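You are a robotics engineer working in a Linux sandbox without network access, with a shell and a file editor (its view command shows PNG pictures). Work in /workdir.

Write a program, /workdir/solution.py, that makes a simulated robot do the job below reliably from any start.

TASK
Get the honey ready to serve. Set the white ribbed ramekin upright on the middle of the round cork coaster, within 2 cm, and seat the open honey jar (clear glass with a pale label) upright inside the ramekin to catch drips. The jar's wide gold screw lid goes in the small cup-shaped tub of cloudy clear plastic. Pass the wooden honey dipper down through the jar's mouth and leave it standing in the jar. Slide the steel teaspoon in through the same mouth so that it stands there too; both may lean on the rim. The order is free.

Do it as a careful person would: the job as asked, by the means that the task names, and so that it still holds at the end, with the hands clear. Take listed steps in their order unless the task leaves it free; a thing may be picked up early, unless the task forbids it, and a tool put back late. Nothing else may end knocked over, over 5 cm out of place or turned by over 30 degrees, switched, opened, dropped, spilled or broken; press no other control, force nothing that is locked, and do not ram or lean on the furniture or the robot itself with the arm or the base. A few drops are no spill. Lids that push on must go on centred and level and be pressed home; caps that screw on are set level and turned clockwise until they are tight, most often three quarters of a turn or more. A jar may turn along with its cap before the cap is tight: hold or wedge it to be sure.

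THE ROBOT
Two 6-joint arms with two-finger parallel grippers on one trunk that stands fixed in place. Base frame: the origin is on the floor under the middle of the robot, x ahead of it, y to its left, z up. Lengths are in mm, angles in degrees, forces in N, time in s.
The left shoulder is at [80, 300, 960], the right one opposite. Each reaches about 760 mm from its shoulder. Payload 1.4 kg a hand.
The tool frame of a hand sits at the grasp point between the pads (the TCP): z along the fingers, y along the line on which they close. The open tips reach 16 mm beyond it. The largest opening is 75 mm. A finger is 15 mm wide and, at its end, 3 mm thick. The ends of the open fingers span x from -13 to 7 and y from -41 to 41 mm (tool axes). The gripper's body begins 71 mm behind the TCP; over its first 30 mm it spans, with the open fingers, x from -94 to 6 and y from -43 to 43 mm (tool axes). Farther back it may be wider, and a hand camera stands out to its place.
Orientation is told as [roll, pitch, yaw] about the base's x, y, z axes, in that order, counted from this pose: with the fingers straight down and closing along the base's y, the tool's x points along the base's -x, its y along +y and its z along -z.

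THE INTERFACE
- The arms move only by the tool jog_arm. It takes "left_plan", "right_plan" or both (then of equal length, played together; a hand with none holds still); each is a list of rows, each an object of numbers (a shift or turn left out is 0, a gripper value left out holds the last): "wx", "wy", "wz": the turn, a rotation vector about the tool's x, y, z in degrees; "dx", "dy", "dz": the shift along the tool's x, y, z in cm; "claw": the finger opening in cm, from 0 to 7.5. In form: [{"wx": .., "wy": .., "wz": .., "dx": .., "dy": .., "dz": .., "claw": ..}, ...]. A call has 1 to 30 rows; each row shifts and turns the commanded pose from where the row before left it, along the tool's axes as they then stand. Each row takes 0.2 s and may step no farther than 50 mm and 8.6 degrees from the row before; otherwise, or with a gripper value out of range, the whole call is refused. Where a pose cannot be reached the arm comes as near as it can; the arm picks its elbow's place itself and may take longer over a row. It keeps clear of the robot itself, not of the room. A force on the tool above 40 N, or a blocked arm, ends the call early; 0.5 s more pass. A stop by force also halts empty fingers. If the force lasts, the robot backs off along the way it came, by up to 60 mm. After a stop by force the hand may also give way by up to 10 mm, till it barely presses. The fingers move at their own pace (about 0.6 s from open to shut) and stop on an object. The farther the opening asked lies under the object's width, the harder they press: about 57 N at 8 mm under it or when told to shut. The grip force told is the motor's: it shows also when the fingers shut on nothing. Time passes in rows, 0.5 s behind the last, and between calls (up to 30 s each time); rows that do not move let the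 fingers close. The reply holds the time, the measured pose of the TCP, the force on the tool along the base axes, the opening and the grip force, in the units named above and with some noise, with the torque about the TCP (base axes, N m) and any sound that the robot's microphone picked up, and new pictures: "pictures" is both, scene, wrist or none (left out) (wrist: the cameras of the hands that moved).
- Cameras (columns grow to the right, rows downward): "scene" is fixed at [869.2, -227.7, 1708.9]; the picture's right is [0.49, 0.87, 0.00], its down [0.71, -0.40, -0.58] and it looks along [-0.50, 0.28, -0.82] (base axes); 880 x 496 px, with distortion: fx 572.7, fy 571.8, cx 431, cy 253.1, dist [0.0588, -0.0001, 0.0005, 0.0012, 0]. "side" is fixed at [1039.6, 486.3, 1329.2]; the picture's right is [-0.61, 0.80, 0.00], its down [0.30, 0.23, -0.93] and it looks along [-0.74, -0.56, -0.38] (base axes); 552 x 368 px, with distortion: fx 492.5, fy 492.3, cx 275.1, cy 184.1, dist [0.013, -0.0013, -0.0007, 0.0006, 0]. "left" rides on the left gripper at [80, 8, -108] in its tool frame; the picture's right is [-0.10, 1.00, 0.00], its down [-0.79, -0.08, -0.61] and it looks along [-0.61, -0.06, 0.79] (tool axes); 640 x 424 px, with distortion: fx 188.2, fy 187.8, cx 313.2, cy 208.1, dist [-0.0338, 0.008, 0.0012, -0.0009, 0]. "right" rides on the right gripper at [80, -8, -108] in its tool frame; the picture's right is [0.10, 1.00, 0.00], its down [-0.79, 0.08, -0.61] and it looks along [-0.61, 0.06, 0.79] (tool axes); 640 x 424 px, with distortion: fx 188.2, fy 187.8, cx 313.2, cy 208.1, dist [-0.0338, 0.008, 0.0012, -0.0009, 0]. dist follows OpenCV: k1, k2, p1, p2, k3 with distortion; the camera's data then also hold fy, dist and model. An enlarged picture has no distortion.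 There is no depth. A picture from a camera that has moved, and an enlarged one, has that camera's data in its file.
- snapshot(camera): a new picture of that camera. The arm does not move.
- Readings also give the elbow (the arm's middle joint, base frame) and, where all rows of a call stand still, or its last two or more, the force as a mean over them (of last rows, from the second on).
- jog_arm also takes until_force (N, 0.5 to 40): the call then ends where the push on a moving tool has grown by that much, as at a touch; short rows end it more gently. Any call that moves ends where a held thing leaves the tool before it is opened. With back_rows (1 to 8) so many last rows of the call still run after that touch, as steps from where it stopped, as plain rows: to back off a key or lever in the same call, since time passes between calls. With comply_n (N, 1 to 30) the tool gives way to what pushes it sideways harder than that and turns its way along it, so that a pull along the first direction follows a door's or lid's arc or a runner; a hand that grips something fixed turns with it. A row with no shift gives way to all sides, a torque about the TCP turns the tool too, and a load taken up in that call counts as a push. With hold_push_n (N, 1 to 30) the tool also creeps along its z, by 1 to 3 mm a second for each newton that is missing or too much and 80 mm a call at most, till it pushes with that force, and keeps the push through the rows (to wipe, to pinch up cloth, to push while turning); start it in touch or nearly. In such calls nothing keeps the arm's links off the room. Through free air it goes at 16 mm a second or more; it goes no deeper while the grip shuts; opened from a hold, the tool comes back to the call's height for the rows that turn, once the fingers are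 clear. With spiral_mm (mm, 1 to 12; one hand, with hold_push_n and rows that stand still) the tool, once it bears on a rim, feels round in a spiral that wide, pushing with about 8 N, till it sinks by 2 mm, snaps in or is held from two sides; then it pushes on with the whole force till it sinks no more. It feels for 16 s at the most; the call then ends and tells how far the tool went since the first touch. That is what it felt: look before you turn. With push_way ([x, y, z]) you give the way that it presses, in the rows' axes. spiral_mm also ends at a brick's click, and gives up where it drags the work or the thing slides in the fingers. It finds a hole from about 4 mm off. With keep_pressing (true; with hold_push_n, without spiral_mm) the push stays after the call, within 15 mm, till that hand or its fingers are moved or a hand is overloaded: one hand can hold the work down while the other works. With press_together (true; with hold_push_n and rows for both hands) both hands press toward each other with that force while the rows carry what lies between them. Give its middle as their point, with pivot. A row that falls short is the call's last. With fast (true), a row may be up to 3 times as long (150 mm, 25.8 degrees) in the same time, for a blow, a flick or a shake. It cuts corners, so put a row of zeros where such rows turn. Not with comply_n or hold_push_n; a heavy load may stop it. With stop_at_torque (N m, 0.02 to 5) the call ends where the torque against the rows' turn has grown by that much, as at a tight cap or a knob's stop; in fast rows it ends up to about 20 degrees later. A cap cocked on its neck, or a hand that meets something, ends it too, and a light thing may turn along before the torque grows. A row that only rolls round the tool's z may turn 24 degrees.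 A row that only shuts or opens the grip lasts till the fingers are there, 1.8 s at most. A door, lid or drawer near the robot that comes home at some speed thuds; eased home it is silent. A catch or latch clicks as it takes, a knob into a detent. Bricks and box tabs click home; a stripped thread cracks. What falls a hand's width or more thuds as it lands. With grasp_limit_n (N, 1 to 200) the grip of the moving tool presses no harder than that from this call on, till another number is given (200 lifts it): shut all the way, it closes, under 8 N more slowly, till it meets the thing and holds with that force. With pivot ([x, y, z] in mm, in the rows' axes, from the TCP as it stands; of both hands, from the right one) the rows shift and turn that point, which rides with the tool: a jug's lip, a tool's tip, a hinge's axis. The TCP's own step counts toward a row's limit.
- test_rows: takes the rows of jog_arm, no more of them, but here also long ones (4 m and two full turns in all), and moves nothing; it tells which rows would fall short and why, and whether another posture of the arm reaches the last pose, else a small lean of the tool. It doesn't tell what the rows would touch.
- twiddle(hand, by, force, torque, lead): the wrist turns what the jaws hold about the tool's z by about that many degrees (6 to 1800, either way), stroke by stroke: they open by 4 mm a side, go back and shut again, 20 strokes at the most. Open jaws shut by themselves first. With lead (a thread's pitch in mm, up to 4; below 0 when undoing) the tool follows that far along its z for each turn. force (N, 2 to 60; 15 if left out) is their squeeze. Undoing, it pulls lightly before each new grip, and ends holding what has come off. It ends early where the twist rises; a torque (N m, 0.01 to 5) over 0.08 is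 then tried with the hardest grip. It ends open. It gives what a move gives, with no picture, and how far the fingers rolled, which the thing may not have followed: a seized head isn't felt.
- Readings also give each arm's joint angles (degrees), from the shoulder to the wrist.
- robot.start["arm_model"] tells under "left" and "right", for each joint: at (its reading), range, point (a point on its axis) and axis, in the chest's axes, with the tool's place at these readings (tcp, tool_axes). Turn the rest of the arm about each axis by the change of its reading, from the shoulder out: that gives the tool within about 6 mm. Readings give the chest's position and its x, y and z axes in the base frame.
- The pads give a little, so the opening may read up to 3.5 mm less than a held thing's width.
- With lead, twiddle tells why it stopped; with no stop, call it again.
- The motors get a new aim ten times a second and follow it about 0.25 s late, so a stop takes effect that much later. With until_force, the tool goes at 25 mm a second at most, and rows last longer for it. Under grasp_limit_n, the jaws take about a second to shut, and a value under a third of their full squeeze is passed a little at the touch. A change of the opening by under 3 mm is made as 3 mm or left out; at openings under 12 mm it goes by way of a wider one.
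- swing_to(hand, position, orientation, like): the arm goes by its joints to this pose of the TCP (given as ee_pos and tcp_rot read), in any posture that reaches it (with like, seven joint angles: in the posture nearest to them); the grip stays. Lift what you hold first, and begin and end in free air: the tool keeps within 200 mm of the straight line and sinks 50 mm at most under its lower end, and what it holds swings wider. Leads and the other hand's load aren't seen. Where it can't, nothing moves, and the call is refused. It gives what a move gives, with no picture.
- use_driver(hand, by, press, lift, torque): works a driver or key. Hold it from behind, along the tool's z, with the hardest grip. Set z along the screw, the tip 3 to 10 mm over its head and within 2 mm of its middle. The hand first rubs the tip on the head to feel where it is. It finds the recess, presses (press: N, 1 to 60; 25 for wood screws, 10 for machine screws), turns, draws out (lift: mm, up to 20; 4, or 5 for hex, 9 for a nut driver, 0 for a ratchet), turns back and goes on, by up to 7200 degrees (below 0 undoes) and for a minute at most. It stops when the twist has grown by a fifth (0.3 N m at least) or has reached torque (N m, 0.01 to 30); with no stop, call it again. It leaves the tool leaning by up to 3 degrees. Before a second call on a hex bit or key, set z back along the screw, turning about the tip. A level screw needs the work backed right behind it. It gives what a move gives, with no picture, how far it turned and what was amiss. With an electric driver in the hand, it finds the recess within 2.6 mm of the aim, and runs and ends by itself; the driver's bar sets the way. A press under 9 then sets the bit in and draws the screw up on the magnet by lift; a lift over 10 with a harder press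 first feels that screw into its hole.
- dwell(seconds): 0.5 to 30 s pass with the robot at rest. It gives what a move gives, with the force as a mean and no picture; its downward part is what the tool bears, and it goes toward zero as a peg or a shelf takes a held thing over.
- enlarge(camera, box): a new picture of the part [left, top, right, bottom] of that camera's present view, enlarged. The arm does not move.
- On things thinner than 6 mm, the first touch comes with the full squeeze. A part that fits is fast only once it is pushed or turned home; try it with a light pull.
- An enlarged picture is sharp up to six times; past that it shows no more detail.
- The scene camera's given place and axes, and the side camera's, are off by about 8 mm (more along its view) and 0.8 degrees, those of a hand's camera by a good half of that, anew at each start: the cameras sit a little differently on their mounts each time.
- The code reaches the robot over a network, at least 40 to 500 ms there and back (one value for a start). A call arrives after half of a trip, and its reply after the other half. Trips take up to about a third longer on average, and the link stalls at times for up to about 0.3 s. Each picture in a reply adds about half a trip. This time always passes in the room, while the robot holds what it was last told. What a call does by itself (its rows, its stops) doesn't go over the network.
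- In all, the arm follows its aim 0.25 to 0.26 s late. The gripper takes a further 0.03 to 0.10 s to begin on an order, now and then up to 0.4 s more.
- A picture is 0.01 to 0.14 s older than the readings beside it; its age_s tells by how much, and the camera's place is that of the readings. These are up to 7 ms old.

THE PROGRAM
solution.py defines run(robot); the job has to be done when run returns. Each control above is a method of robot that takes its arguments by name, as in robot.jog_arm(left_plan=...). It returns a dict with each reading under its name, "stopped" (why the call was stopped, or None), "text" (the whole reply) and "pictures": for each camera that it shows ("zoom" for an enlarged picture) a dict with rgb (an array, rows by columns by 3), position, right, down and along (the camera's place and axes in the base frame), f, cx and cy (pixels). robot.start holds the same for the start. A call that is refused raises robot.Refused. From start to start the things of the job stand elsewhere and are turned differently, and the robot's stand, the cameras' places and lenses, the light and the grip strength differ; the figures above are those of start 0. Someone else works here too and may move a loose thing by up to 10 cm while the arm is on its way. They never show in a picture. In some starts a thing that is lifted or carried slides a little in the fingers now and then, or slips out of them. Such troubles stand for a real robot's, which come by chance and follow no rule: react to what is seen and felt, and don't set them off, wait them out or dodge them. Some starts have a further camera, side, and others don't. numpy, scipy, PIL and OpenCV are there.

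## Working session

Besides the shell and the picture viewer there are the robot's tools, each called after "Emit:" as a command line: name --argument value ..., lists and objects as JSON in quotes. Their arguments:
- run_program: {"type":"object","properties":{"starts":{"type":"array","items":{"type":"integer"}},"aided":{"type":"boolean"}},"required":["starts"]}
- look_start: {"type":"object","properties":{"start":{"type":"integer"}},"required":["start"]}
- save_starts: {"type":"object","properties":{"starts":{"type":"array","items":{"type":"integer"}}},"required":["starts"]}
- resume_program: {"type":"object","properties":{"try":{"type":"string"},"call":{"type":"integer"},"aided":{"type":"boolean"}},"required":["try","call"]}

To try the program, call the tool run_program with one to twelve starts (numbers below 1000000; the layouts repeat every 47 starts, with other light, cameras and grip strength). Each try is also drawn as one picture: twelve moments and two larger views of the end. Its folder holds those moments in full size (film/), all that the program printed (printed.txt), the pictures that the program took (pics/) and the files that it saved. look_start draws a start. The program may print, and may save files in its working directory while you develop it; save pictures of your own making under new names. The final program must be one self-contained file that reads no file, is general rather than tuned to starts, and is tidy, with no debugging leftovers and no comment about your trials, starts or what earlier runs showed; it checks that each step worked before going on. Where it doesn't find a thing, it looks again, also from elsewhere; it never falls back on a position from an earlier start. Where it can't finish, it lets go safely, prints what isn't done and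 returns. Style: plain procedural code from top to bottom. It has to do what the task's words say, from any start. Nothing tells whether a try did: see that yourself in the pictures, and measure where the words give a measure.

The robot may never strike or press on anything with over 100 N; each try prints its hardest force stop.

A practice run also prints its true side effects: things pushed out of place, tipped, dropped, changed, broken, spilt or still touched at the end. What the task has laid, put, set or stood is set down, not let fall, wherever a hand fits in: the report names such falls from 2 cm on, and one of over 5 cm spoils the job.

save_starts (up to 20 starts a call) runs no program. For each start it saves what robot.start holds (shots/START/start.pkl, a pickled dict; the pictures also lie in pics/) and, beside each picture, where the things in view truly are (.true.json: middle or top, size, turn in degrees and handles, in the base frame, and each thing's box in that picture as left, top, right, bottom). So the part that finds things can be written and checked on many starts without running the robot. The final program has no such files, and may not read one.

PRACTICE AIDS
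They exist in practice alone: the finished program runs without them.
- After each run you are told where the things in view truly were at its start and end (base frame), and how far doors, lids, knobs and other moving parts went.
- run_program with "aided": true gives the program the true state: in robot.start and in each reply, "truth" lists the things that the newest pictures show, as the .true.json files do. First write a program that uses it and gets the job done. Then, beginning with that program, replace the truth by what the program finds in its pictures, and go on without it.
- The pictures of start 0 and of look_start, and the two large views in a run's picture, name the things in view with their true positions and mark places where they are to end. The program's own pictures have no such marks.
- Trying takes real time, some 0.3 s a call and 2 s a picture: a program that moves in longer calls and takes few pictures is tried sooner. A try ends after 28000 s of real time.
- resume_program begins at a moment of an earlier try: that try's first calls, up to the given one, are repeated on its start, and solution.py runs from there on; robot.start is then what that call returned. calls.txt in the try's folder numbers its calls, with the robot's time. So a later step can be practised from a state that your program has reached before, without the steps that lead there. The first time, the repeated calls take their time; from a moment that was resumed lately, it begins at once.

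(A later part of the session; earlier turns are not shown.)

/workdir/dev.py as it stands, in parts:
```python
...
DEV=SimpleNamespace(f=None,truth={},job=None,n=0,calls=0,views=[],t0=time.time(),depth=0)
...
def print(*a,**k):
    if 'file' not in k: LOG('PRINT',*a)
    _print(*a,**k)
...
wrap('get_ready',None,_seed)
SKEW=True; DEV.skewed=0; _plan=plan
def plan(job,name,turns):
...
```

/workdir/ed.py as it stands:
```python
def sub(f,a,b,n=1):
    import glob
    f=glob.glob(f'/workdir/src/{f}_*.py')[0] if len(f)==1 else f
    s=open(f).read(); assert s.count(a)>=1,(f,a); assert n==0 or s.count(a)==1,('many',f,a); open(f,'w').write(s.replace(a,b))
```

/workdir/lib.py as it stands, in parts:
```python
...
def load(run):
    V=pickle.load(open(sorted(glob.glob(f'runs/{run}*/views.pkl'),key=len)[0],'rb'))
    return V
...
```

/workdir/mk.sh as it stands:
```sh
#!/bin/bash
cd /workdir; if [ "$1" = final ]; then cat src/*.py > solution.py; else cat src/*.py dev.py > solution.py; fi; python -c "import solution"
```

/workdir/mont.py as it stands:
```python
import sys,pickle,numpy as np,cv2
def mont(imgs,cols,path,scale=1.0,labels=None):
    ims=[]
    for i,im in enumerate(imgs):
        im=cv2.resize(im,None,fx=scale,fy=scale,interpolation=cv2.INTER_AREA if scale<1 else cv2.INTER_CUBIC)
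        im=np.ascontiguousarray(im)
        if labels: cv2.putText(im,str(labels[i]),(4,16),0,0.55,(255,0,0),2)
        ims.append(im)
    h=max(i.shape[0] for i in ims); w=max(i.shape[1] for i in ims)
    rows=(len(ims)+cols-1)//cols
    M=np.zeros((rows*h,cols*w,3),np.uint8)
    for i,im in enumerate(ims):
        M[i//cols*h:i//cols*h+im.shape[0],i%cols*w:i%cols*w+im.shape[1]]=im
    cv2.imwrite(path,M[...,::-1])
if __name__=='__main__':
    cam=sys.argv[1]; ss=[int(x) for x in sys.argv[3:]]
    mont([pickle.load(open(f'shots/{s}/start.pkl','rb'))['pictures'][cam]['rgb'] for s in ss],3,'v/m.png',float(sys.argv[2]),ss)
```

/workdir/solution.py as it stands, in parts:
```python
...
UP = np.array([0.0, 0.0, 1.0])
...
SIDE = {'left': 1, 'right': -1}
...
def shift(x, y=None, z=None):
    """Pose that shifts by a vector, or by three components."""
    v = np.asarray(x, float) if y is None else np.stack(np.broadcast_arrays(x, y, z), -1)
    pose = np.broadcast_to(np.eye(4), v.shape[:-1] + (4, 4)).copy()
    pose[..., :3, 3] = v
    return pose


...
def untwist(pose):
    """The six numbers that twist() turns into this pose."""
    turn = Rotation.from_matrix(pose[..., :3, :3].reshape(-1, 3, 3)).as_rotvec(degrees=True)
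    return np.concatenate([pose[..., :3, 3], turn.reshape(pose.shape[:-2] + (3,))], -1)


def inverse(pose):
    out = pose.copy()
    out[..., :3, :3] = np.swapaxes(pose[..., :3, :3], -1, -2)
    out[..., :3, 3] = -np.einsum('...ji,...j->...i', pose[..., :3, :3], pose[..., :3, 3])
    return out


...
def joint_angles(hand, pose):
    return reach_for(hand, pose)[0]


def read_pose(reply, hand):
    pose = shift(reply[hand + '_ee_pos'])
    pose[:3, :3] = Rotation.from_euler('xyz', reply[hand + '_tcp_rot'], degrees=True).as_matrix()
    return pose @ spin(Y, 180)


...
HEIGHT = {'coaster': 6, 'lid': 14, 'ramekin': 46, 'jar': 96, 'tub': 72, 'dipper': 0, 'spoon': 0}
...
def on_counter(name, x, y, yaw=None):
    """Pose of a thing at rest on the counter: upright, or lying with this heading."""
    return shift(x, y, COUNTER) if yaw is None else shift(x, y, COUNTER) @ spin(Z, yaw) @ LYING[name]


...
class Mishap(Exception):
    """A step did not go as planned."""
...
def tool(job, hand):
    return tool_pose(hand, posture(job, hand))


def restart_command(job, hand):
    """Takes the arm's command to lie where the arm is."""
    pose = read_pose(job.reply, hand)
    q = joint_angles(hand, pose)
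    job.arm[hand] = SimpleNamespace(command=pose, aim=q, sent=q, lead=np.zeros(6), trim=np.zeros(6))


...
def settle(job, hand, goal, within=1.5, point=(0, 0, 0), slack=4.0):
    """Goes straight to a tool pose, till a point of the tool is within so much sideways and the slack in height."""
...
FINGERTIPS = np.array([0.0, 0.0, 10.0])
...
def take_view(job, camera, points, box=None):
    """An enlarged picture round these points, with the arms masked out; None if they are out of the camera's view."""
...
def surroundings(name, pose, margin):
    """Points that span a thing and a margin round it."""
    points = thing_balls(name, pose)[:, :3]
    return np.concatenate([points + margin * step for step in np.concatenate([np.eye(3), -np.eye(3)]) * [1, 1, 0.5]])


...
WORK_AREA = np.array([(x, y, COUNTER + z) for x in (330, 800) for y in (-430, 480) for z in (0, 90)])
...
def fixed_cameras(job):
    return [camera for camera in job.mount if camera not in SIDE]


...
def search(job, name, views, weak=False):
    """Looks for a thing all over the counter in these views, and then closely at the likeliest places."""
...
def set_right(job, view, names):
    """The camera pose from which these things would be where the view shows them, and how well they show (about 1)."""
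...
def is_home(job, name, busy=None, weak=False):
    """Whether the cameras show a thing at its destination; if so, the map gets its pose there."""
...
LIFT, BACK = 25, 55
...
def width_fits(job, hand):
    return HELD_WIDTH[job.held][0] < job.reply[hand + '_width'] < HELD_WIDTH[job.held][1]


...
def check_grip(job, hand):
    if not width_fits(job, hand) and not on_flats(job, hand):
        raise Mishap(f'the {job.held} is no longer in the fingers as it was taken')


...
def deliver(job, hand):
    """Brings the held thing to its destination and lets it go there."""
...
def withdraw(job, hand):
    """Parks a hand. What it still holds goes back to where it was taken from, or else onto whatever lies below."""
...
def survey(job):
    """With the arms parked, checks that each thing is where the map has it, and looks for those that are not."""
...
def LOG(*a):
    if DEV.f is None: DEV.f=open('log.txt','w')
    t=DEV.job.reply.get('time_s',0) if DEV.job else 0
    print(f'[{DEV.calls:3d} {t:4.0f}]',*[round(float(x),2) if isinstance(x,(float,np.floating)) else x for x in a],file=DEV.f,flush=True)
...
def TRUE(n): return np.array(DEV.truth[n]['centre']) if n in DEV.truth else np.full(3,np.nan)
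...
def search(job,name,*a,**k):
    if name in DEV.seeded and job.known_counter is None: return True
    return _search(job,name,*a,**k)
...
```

Emit:
run_program --starts '[129,107,101,114]' --aided true

```text
start 129: the program ran to its end; ended at 446 s after 404 calls; force stops 0; side effects: none; picture: runs/041_start129/film.png
truly, at the start (base frame, mm): ramekin middle [566.0, -204.0, 923.0], turned -36.0 degrees; coaster middle [618.0, -66.0, 903.0], turned 93.0 degrees; honey jar middle [436.0, 10.0, 948.0], turned 2.0 degrees; lid middle [460.0, 110.0, 907.0], turned -90.0 degrees; clear plastic tub middle [614.0, 137.0, 936.0], turned -171.0 degrees; honey dipper middle [438.0, -146.0, 912.0], turned 91.0 degrees; honey jar top [436.0, 10.0, 904.0], turned 2.0 degrees; teaspoon middle [426.0, 289.0, 907.0], turned -109.0 degrees; parsley sprig middle [662.0, -378.0, 909.0], turned 94.0 degrees; parsley sprig middle [712.0, -335.0, 909.0], turned 86.0 degrees
truly, at the end (base frame, mm): ramekin middle [618.0, -66.0, 929.0], turned -35.0 degrees; coaster middle [618.0, -66.0, 903.0], turned 93.0 degrees; honey jar middle [618.0, -67.0, 962.0], turned 4.0 degrees; lid middle [614.0, 136.0, 911.0], turned -91.0 degrees; clear plastic tub middle [614.0, 136.0, 936.0], turned -171.0 degrees; honey dipper middle [616.0, -58.0, 985.0], turned -105.0 degrees; honey jar top [618.0, -67.0, 918.0], turned 4.0 degrees; teaspoon middle [613.0, -74.0, 980.0], turned 3.0 degrees

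start 107: the program ran to its end; ended at 435 s after 415 calls; force stops 0; side effects: none; picture: runs/041_start107/film.png
truly, at the start (base frame, mm): ramekin middle [563.0, -205.0, 923.0], turned -88.0 degrees; coaster middle [603.0, -25.0, 903.0], turned 118.0 degrees; honey jar middle [464.0, -43.0, 948.0], turned -23.0 degrees; lid middle [460.0, 110.0, 907.0], turned -90.0 degrees; clear plastic tub middle [533.0, 217.0, 936.0], turned 39.0 degrees; honey dipper middle [448.0, -211.0, 912.0], turned -102.0 degrees; honey jar top [464.0, -43.0, 904.0], turned -23.0 degrees; teaspoon middle [405.0, 276.0, 907.0], turned -69.0 degrees; parsley sprig middle [662.0, -378.0, 909.0], turned 94.0 degrees; parsley sprig middle [712.0, -335.0, 909.0], turned 86.0 degrees
truly, at the end (base frame, mm): ramekin middle [604.0, -25.0, 929.0], turned -53.0 degrees; coaster middle [603.0, -25.0, 903.0], turned 118.0 degrees; honey jar middle [605.0, -26.0, 962.0], turned -22.0 degrees; lid middle [533.0, 217.0, 913.0], turned 92.0 degrees; clear plastic tub middle [533.0, 218.0, 936.0], turned 38.0 degrees; honey dipper middle [602.0, -19.0, 984.0], turned -117.0 degrees; honey jar top [605.0, -26.0, 918.0], turned -22.0 degrees; teaspoon middle [597.0, -28.0, 980.0], turned -27.0 degrees
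Trying again: the jar is no longer in the fingers as it was taken.
While drawing back: the right arm stopped: stopped in row 1 (right hand): the held thing left the tool; the commanded pose is now the measured one.
Trying again: the fingers missed the spoon.

start 101: the program ran to its end; ended at 424 s after 452 calls; force stops 0; side effects: none; picture: runs/041_start101/film.png
truly, at the start (base frame, mm): ramekin middle [554.0, -200.0, 923.0], turned 69.0 degrees; coaster middle [602.0, -13.0, 903.0], turned -94.0 degrees; honey jar middle [419.0, 12.0, 948.0], turned 27.0 degrees; lid middle [460.0, 110.0, 907.0], turned -90.0 degrees; clear plastic tub middle [553.0, 124.0, 936.0], turned -22.0 degrees; honey dipper middle [457.0, -79.0, 912.0], turned 11.0 degrees; honey jar top [419.0, 12.0, 904.0], turned 27.0 degrees; teaspoon middle [455.0, 341.0, 907.0], turned 179.0 degrees; parsley sprig middle [662.0, -378.0, 909.0], turned 94.0 degrees; parsley sprig middle [712.0, -335.0, 909.0], turned 86.0 degrees
truly, at the end (base frame, mm): ramekin middle [603.0, -11.0, 929.0], turned 71.0 degrees; coaster middle [602.0, -13.0, 903.0], turned -94.0 degrees; honey jar middle [606.0, -10.0, 962.0], turned 15.0 degrees; lid middle [553.0, 124.0, 916.0], turned -84.0 degrees; clear plastic tub middle [553.0, 124.0, 936.0], turned -22.0 degrees; honey dipper middle [599.0, -1.0, 982.0], turned -92.0 degrees; honey jar top [606.0, -10.0, 918.0], turned 15.0 degrees; teaspoon middle [600.0, -15.0, 980.0], turned 7.0 degrees

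start 114: the program ran to its end; ended at 462 s after 441 calls; force stops 0; side effects: none; picture: runs/041_start114/film.png
truly, at the start (base frame, mm): ramekin middle [580.0, -155.0, 923.0], turned 44.0 degrees; coaster middle [614.0, -20.0, 903.0], turned -94.0 degrees; honey jar middle [496.0, -24.0, 948.0], turned 140.0 degrees; lid middle [460.0, 110.0, 907.0], turned -90.0 degrees; clear plastic tub middle [578.0, 216.0, 936.0], turned 120.0 degrees; honey dipper middle [464.0, -230.0, 912.0], turned 113.0 degrees; honey jar top [496.0, -24.0, 904.0], turned 140.0 degrees; teaspoon middle [546.0, 347.0, 907.0], turned -142.0 degrees; parsley sprig middle [662.0, -378.0, 909.0], turned 94.0 degrees; parsley sprig middle [712.0, -335.0, 909.0], turned 86.0 degrees
truly, at the end (base frame, mm): ramekin middle [614.0, -24.0, 929.0], turned 44.0 degrees; coaster middle [614.0, -20.0, 903.0], turned -94.0 degrees; honey jar middle [616.0, -24.0, 962.0], turned 135.0 degrees; lid middle [578.0, 216.0, 920.0], turned -73.0 degrees; clear plastic tub middle [578.0, 216.0, 936.0], turned 120.0 degrees; honey dipper middle [614.0, -16.0, 984.0], turned -112.0 degrees; honey jar top [616.0, -24.0, 918.0], turned 135.0 degrees; teaspoon middle [610.0, -27.0, 979.0], turned -5.0 degrees
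Trying again: the fingers missed the spoon.
```

```bash
cd /workdir; for s in 129 107 101 114; do echo "== $s"; sed -n '/SKEWED/,$p' runs/041_start$s/log.txt | grep 'SKEW\|fingers 0\|in_hand\|GRIPF\|PRINT\|line_up\|PLAN' | cut -c1-150 | head -9; done; echo; grep -B4 -A16 'GRIPFAIL jar' runs/041_start107/log.txt | grep -v ' seat \|home' | cut -c1-170
```

```text
== 129
[310  343] SKEWED -11
[328  372]  fingers 0 -> 7.9 37.8
[330  374]  in_hand 0.7 change [-4.2 -5.2  5.2  2.7  2.9  2.5] err [-2.5  2.1  7.4] tilt 93.05 14 w 7.9
[338  388]  in_hand 0.59 change [ 1.7  1.3 -1.1 -4.8  5.  10. ] err [-6.2 -1.9  5.7] tilt 177.26 90 w 7.9
[345  394]  in_hand 0.56 change [ 0. -0.  0.  0.  0.  0.] err [-7.6  0.9  4.9] tilt 167.46 100 w 7.9
[350  396]  line_up 10.6 score 0.65 pre [-9.1 -2.8  4.2] relerr [ 2.4 -5.  -1.6] tilt 170.52 99
[354  399]  line_up 3.08 score 0.66 pre [ 2.2 -5.1 -0.9] relerr [ 1.3 -3.6  0.2] tilt 169.63 102
[358  401]  line_up 5.03 score 0.64 pre [ 1.  -3.4 -0.2] relerr [ 1.6 -4.2 -1.4] tilt 165.94 103
[363  404]  line_up 9.68 score 0.72 pre [ 2.5 -7.  -1.7] relerr [-0.2 -4.1 -0.8] tilt 171.18 100
== 107
[303  306] SKEWED -14
[324  338]  fingers 0 -> 0.0 45.3
[324  338] PRINT Trying again: the fingers missed the spoon.
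[341  350] PLAN spoon left cost 4.16 tilt 10.0 held [ -8.3   0.  -47.1] stop None
[359  378]  fingers 0 -> 7.9 39.1
[361  380]  in_hand 0.86 change [-0.2 -0.9  2.3 -0.2 -0.8 -0.6] err [-1.2  4.5  0.2] tilt 88.86 4 w 7.9
[366  394]  in_hand 0.81 change [-0.4 -1.  -0.9 -0.1  0.5  3.9] err [ 6.3 10.2  4.2] tilt 169.76 99 w 7.9
[371  397]  line_up 6.27 score 0.64 pre [-0.6  4.   4.3] relerr [ 1.6  0.1 -1.2] tilt 172.09 99
[376  399]  line_up 1.49 score 0.72 pre [1.4 0.4 0.4] relerr [ 1.5  0.2 -0.4] tilt 169.69 101
== 101
[362  333] SKEWED 9
[387  366]  fingers 0 -> 8.2 37.9
[390  368]  in_hand 0.86 change [-1.6 -1.9  2.7 -2.5  2.1  7.3] err [-3.3 -2.6  4. ] tilt 91.85 13 w 8.2
[394  380]  in_hand 0.55 change [ 5.3 -4.4 -2.6  2.9 -0.5  1.4] err [ 2.6 -6.1  3. ] tilt 167.52 100 w 8.2
[399  382]  line_up 5.69 score 0.6 pre [ 4.  -1.9  3.9] relerr [-0.4  0.2  0. ] tilt 168.86 100
[404  385]  line_up 2.45 score 0.62 pre [ 1.1 -2.6 -1.1] relerr [ 0.4 -0.3  0.4] tilt 169.28 100
[424  406]  in_hand 0.6 change [0. 0. 0. 0. 0. 0.] err [-3.4 -1.7  0.1] tilt 168.32 101 w 8.2
== 114
[329  335] SKEWED -14
[347  363]  fingers 0 -> 0.0 0.4
[347  363] PRINT Trying again: the fingers missed the spoon.
[367  374] PLAN spoon right cost 12.69 tilt 21.48 held [ -7.7   1.6 -49.1] stop None
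[385  405]  fingers 0 -> 7.4 31.5
[387  407]  in_hand 0.78 change [-2.3 -0.7 -2.1 -0.6 -1.7 -4.1] err [ 0.9 -1.5  7.7] tilt 88.57 11 w 7.7
[394  421]  in_hand 0.63 change [ 6.6  0.6  1.7  1.5  5.9 -6.2] err [ 7.2 -6.5  2.9] tilt 164.27 102 w 7.7
[399  424]  line_up 10.23 score 0.82 pre [ 1.6 -4.9  2.5] relerr [ 0.4 -1.2 -1.2] tilt 172.98 96
[404  427]  line_up 2.49 score 0.72 pre [ 1.4 -1.6 -0.8] relerr [-0.   1.1  0.8] tilt 170.48 101

[155  166]  settle 2 miss [-0.6 -0.8 -0.9] trim [ 0.  -0.3 -0.1]
[156  167]  settle 1 miss [ 1.7 -0.2  1.1] trim [ 0.  -0.3 -0.1]
[157  169]  fingers 0 -> 52.4 34.8
[158  170]  settle 1 miss [0.7 0.2 3.3] trim [ 0.  -0.3 -0.1]
[162  170] GRIPFAIL jar w 46.6 force 0.0 thought at [477.2 -37.6 969.6] true [455. -50. 948.] 0
[162  170] PRINT Trying again: the jar is no longer in the fingers as it was taken.
[163  170] STOPPED stopped in row 1 (right hand): the held thing left the tool; the commanded pose is now the measured one
[163  172] PRINT While drawing back: the right arm stopped: stopped in row 1 (right hand): the held thing left the tool; the commanded pose is now the measured one.
[164  173]  fingers 75 -> 74.8 0.0
[173  178] look_at scene dipper dip0.94 seen-map [-0.1 -0.2 -0. ] err [13.7  7.7 -3.7]
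[174  178] look_at scene spoon spo0.86 seen-map [ 0. -1.  0.] err [11.4  6.5 -0. ]
[175  178] search jar  scene True ['jar0.72'] [12.8  8.  -0. ]
[179  178] PLAN jar right cost 0.27 tilt 64.0 held [ 0.   0.  91.4] stop None
[180  194]  fingers 75 -> 74.8 0.1
[182  199]  settle 1 miss [ 0.5 -1.1 -0.3] trim [0. 0. 0.]
[183  199] look_at right jar jar0.53 seen-map [ 0.7  0.2 -0.2] err [14.1  6.5  0. ]
[184  201]  settle 1 miss [ 0.2  0.4 -0.9] trim [0. 0. 0.]
```

```bash
cd /workdir && sed -i 's/^SKEW=True/SKEW=False/' dev.py && cat > mkrs.py <<'E'
from lib import *
V=load('039_start129'); D={d['camera']:d for d in V if d['who']=='_cg'}; d=D['right']
S=dict(places={n:p.tolist() for n,p in d['places'].items()},done=sorted(d['done']),in_hand=d['in_hand'].tolist(),
       tools={h:t.tolist() for h,t in d['tools'].items()},cams={c:x['pose'].tolist() for c,x in D.items()})
open('rs.py','w').write(f'''
STATE={S!r}
def get_ready(job):
    DEV.job=job; A=np.array
    job.places={{n:A(p) for n,p in STATE['places'].items()}}; job.done=set(STATE['done'])
    job.held,job.in_hand='spoon',A(STATE['in_hand']); job.known_counter=A([414.,-264]),A([648.,349])
    for h in SIDE:
        job.joint_error[h]=joint_angles(h,A(STATE['tools'][h]))-joint_angles(h,read_pose(job.reply,h)); restart_command(job,h)
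    for c,P in STATE['cams'].items():
        if c in SIDE: job.camera_error[c]=untwist(inverse(tool(job,c)@shift(FINGERTIPS))@A(P)@inverse(shift(-FINGERTIPS)@job.mount[c]))
        else: job.camera_error[c]=untwist(inverse(job.mount[c])@A(P))
    job.taken_at=shift(-UP*22)@tool(job,'right')
    job.overviews=[take_view(job,c,WORK_AREA) for c in fixed_cameras(job)]
    try:
        check_grip(job,'right')
        if PUT_BACK: raise Mishap('forced put-back')
        deliver(job,'right')
    except Mishap as m: print('Trying again:',m)
    withdraw(job,'right'); survey(job)
''')
E
python mkrs.py && ./mk.sh && (cat rs.py; echo 'PUT_BACK=False') >> solution.py && python -c "import solution"
```

```text
Traceback (most recent call last):
  File "/workdir/mkrs.py", line 2, in <module>
    V=load('039_start129'); D={d['camera']:d for d in V if d['who']=='_cg'}; d=D['right']
  File "/workdir/lib.py", line 22, in load
    V=pickle.load(open(sorted(glob.glob(f'runs/{run}*/views.pkl'),key=len)[0],'rb'))
                       ~~~~~~~~~~~~~~~~~~~~~~~~~~~~~~~~~~~~~~~~~~~~~~~~~~~^^^
IndexError: list index out of range
```

Emit:
resume_program --try "039_start129" --call 329 --aided true

```text
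start 129: the program ran to its end; ended at 376 s after 8 calls; force stops 0; side effects: teaspoon on the floor; teaspoon was dropped, not set down; picture: runs/042_start129/film.png
truly, at the start (base frame, mm): ramekin middle [566.0, -204.0, 923.0], turned -36.0 degrees; coaster middle [618.0, -66.0, 903.0], turned 93.0 degrees; honey jar middle [436.0, 10.0, 948.0], turned 2.0 degrees; lid middle [460.0, 110.0, 907.0], turned -90.0 degrees; clear plastic tub middle [614.0, 137.0, 936.0], turned -171.0 degrees; honey dipper middle [438.0, -146.0, 912.0], turned 91.0 degrees; honey jar top [436.0, 10.0, 904.0], turned 2.0 degrees; teaspoon middle [426.0, 289.0, 907.0], turned -109.0 degrees; parsley sprig middle [662.0, -378.0, 909.0], turned 94.0 degrees; parsley sprig middle [712.0, -335.0, 909.0], turned 86.0 degrees
truly, at the end (base frame, mm): ramekin middle [617.0, -64.0, 929.0], turned -29.0 degrees; coaster middle [618.0, -66.0, 903.0], turned 92.0 degrees; honey jar middle [620.0, -62.0, 962.0], turned -16.0 degrees; lid middle [614.0, 136.0, 911.0], turned -98.0 degrees; clear plastic tub middle [614.0, 136.0, 936.0], turned -172.0 degrees; honey dipper middle [618.0, -53.0, 985.0], turned -107.0 degrees; honey jar top [620.0, -62.0, 918.0], turned -16.0 degrees; teaspoon middle [257.0, 52.0, 35.0], turned 35.0 degrees; piece of bread middle [749.0, 26.0, 961.0]; piece of bread middle [749.0, 45.0, 980.0]; piece of bread middle [755.0, 47.0, 961.0]; piece of bread middle [764.0, 8.0, 971.0]; piece of bread middle [773.0, 25.0, 968.0]; piece of bread middle [755.0, 84.0, 950.0]; piece of bread middle [764.0, 76.0, 974.0]; piece of bread middle [784.0, -4.0, 956.0]
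Giving up: the right arm stopped: stopped in row 3 (right hand): the held thing left the tool; the commanded pose is now the measured one.
Not done: the dipper is not seen in its place at the jar.
Not done: the spoon is not seen in its place at the jar.
```

```bash
cd /workdir && grep 'look_round' runs/039_start129/log.txt | cut -c1-110 && cat > mkrs.py <<'E'
import re
L=open('runs/039_start129/log.txt').read()
JE={h:[float(x) for x in re.search(rf'look_round {h} je \[(.*?)\]',L)[1].split()] for h in ('left','right')}
FS={h:[float(x) for x in re.search(rf'look_round {h} je .*?fs \[(.*?)\]',L)[1].split()] for h in ('left','right')}
open('rs.py','w').write(f'''
JE,FS={JE!r},{FS!r}
def get_ready(job):
    DEV.job=job; A=np.array
    for n in ('coaster','ramekin','jar','tub','lid'): job.places[n]=shift(TRUE(n)-UP*HEIGHT[n]/2)
    job.done={{'ramekin','jar','lid'}}; job.known_counter=A([414.,-264]),A([648.,349])
    for h in SIDE:
        job.joint_error[h]=A(JE[h]); job.camera_error[h][:3]=FS[h]; job.finger_shift[h]=A(FS[h]); restart_command(job,h)
    for c in fixed_cameras(job):
        for _ in range(4):
            eye,s=set_right(job,take_view(job,c,surroundings('jar',job.places['jar'],60)),['jar','ramekin','coaster','lid','tub'])
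            job.camera_error[c]=untwist(inverse(job.mount[c])@eye)
        LOG('cam',c,s)
    if is_home(job,'dipper','right',True): job.done.add('dipper')
    job.places['spoon']=on_counter('spoon',427.5,-2.7,DEV.truth['spoon']['yaw'])
    job.held,job.in_hand='spoon',inverse(tool(job,'right'))@shift(UP*24)@job.places['spoon']
    LOG('in_hand',job.in_hand[:3,3],job.in_hand[:3,Y],job.in_hand[:3,Z])
    job.taken_at=shift(-UP*22)@tool(job,'right')
    job.overviews=[take_view(job,c,WORK_AREA) for c in fixed_cameras(job)]
    try:
        check_grip(job,'right')
        if PUT_BACK: raise Mishap('forced put-back')
        deliver(job,'right')
    except Mishap as m: print('Trying again:',m)
    withdraw(job,'right'); survey(job)
''')
E
python mkrs.py && ./mk.sh && (cat rs.py; echo 'PUT_BACK=False') >> solution.py && python -c "import solution; print('built', solution.JE)"
```

```text
[ 23   35] look_round left je [ 0.5 -0.4  0.4  0.7  0.3  0.5] fs [ 1.   1.  -1.4] n 15 coa[0.8 1.4] dip[ 1.2 -
[ 31   53] look_round right je [ 0.  -0.7  0.6 -0.   0.6  0.9] fs [ 1.  -2.8  2.7] n 15 coa[1.2 2.6] dip[1.4 2
[375  409] look_round left je [ 0.6 -0.   0.   0.6  0.4  0.2] fs [ 1.   1.  -1.4] n 19 coa[1.4 3.5] dip[6.1 4.
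[398  431] look_round right je [-0.1 -0.1 -0.1  0.   1.1  1.2] fs [ 1.  -2.8  2.7] n 20 coa[1.7 4.7] dip[6.4 5
[421  454] look_round left je [ 0.5  0.1 -0.   0.6  0.6 -0.2] fs [ 1.   1.  -1.4] n 22 coa[1.9 4.3] dip[6.5 5.
[444  478] look_round right je [-0.2 -0.2  0.2 -0.2  1.3  0.8] fs [ 1.  -2.8  2.7] n 22 coa[2.1 4.4] dip[6.8 5
[466  498] look_round left je [ 0.6  0.1 -0.   0.6  0.6 -0.2] fs [ 1.   1.  -1.4] n 22 coa[2.1 4.4] dip[6.8 5.
[489  519] look_round right je [-0.4 -0.2  0.1 -0.1  1.5  0.7] fs [ 1.  -2.8  2.7] n 24 coa[2.  4.3] dip[6.7 5
built {'left': [0.5, -0.4, 0.4, 0.7, 0.3, 0.5], 'right': [0.0, -0.7, 0.6, -0.0, 0.6, 0.9]}
```

Emit:
resume_program --try "039_start129" --call 329 --aided true

```text
start 129: the program ran to its end; ended at 540 s after 170 calls; force stops 0; side effects: none; picture: runs/043_start129/film.png
truly, at the start (base frame, mm): ramekin middle [566.0, -204.0, 923.0], turned -36.0 degrees; coaster middle [618.0, -66.0, 903.0], turned 93.0 degrees; honey jar middle [436.0, 10.0, 948.0], turned 2.0 degrees; lid middle [460.0, 110.0, 907.0], turned -90.0 degrees; clear plastic tub middle [614.0, 137.0, 936.0], turned -171.0 degrees; honey dipper middle [438.0, -146.0, 912.0], turned 91.0 degrees; honey jar top [436.0, 10.0, 904.0], turned 2.0 degrees; teaspoon middle [426.0, 289.0, 907.0], turned -109.0 degrees; parsley sprig middle [662.0, -378.0, 909.0], turned 94.0 degrees; parsley sprig middle [712.0, -335.0, 909.0], turned 86.0 degrees
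truly, at the end (base frame, mm): ramekin middle [617.0, -63.0, 929.0], turned -29.0 degrees; coaster middle [618.0, -66.0, 903.0], turned 92.0 degrees; honey jar middle [620.0, -61.0, 962.0], turned -16.0 degrees; lid middle [614.0, 136.0, 911.0], turned -98.0 degrees; clear plastic tub middle [614.0, 136.0, 936.0], turned -172.0 degrees; honey dipper middle [621.0, -55.0, 983.0], turned 178.0 degrees; honey jar top [620.0, -61.0, 918.0], turned -16.0 degrees; teaspoon middle [624.0, -57.0, 987.0], turned 25.0 degrees
Trying again: the right arm stopped: stopped in row 5 (right hand): the held thing left the tool; the commanded pose is now the measured one
```

```bash
cd /workdir; head -24 runs/043_start129/log.txt | grep -v ' seat ' | cut -c1-180; grep 'PLAN\|PRINT\|home spoon' runs/043_start129/log.txt | cut -c1-140; diff -rq src src_040
```

```text
[  4  370] cam scene 0.42
[  8  370] cam side 0.84
[ 11  370] home dipper True 0.45 relerr [3.5 2.4 1.5] true rel [-2.  9. 23.] 80
[ 11  370] in_hand [40.5  4.3 26.6] [-0.1 -1.  -0.1] [ 0.9 -0.2  0.4]
[ 17  370] GRIPFAIL spoon w 0.4 force 56.5 thought at [427.5  -2.7 931. ] true [424.  -5. 921.] 93
[ 21  370] GRIPFAIL spoon w 0.4 force 56.5 thought at [427.5  -2.7 931. ] true [424.  -5. 922.] 93
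[ 22  370]  in_hand 0.87 change [ 2.1  5.3 -0.3 -6.3 -7.1 84.1] err [-1.3  0.   6.9] tilt 81.35 93 w 0.4
[ 22  370]  way_in tip [ 14.3 -16.3   4. ] axis [  8.3  -7.  -99.4] way [ -7.5  10.8 100. ]
[ 23  370] STOPPED stopped in row 5 (right hand): the held thing left the tool; the commanded pose is now the measured one
[ 23  382] PRINT Trying again: the right arm stopped: stopped in row 5 (right hand): the held thing left the tool; the commanded pose is now the measured one
[ 24  383]  fingers 26 -> 26.0 0.0
[ 33  391] home lid True 0.72 relerr [ 0.4  0.9 -2.5] true rel [  0.   0. -25.] 0
[ 37  391] home dipper True 0.37 relerr [3.7 2.4 1.5] true rel [-2.  9. 23.] 80
[ 38  391] search spoon  scene True ['spo0.82'] [ 3.6  5.6 -0. ]
[ 38  391] falsehome:
[ 42  391] home spoon False 0.13 relerr  true rel [-202.   45.  -55.] 5
[ 42  391] PLAN spoon right cost 8.17 tilt 8.0 held [ -9.4   1.1 -15. ] stop [ 430. -180.]
[ 43  402]  fingers 26 -> 26.0 0.0
[ 45  407]  settle 1 miss [ 1.8 -1.4  1. ] trim [0. 0. 0.]
[ 46  407] look_at right spoon spo0.84 seen-map [ 0. -0.  0.] err [4.1 1.  0. ]
[ 23  382] PRINT Trying again: the right arm stopped: stopped in row 5 (right hand): the held thing left the tool; the commanded pose is now
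[ 42  391] home spoon False 0.13 relerr  true rel [-202.   45.  -55.] 5
[ 42  391] PLAN spoon right cost 8.17 tilt 8.0 held [ -9.4   1.1 -15. ] stop [ 430. -180.]
[ 83  440] PLAN spoon right cost 1.79 tilt 10.0 held [ -8.3   0.  -47.1] stop None
[166  534] home spoon True 0.27 relerr [-3.5 10.6 -3.2] true rel [ 4.  4. 25.] 91
```

```bash
cd /workdir && ./mk.sh && (cat rs.py; echo 'PUT_BACK=True') >> solution.py && python -c "import solution; print('built', solution.PUT_BACK)"
```

```text
built True
```

Emit:
resume_program --try "039_start129" --call 329 --aided true

```text
start 129: the program ran to its end; ended at 482 s after 118 calls; force stops 0; side effects: none; picture: runs/044_start129/film.png
truly, at the start (base frame, mm): ramekin middle [566.0, -204.0, 923.0], turned -36.0 degrees; coaster middle [618.0, -66.0, 903.0], turned 93.0 degrees; honey jar middle [436.0, 10.0, 948.0], turned 2.0 degrees; lid middle [460.0, 110.0, 907.0], turned -90.0 degrees; clear plastic tub middle [614.0, 137.0, 936.0], turned -171.0 degrees; honey dipper middle [438.0, -146.0, 912.0], turned 91.0 degrees; honey jar top [436.0, 10.0, 904.0], turned 2.0 degrees; teaspoon middle [426.0, 289.0, 907.0], turned -109.0 degrees; parsley sprig middle [662.0, -378.0, 909.0], turned 94.0 degrees; parsley sprig middle [712.0, -335.0, 909.0], turned 86.0 degrees
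truly, at the end (base frame, mm): ramekin middle [617.0, -64.0, 929.0], turned -29.0 degrees; coaster middle [618.0, -66.0, 903.0], turned 92.0 degrees; honey jar middle [620.0, -62.0, 962.0], turned -16.0 degrees; lid middle [614.0, 136.0, 911.0], turned -98.0 degrees; clear plastic tub middle [614.0, 136.0, 936.0], turned -172.0 degrees; honey dipper middle [616.0, -57.0, 982.0], turned -115.0 degrees; honey jar top [620.0, -62.0, 918.0], turned -16.0 degrees; teaspoon middle [622.0, -68.0, 979.0], turned 108.0 degrees
Trying again: forced put-back
Trying again: the right arm stopped: stopped in row 3 (right hand): the held thing left the tool; the commanded pose is now the measured one.
```

```bash
cd /workdir && python - <<'E'
from ed import sub
sub('i',"""    settle(job, hand, shift(UP * LIFT) @ job.taken_at, 6)
    check_grip(job, hand)
""","""    settle(job, hand, shift(UP * LIFT) @ job.taken_at, 6)
    if not width_fits(job, hand):
        raise Mishap(f'the {name} does not sit well in the fingers')
""")
E
./mk.sh final && cp solution.py final_045.py && cp -r src src_045 && diff final_037.py solution.py | grep -c '^[<>]'; grep -c 'DEV\|LOG\|truth' solution.py; awk 'length>120' solution.py | wc -l; sed -n '/^def pick_up/,/^def let_go/p' solution.py | tail -14
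```

```text
42
0
0
            touch_down(job, hand, shift(UP * (height - 2)) @ goal, FINGERTIPS, press=4)
    set_fingers(job, hand, 0, GRIP_FORCE[name])
    job.held, job.taken_at = name, tool(job, hand)
    job.in_hand = inverse(job.taken_at) @ place @ step.grasp @ inverse(step.held)
    job.lost = not width_fits(job, hand)
    if job.lost:
        deny(job, name)
        raise Mishap(f'the fingers missed the {name}')
    settle(job, hand, shift(UP * LIFT) @ job.taken_at, 6)
    if not width_fits(job, hand):
        raise Mishap(f'the {name} does not sit well in the fingers')


def let_go(job, hand, opening):
```

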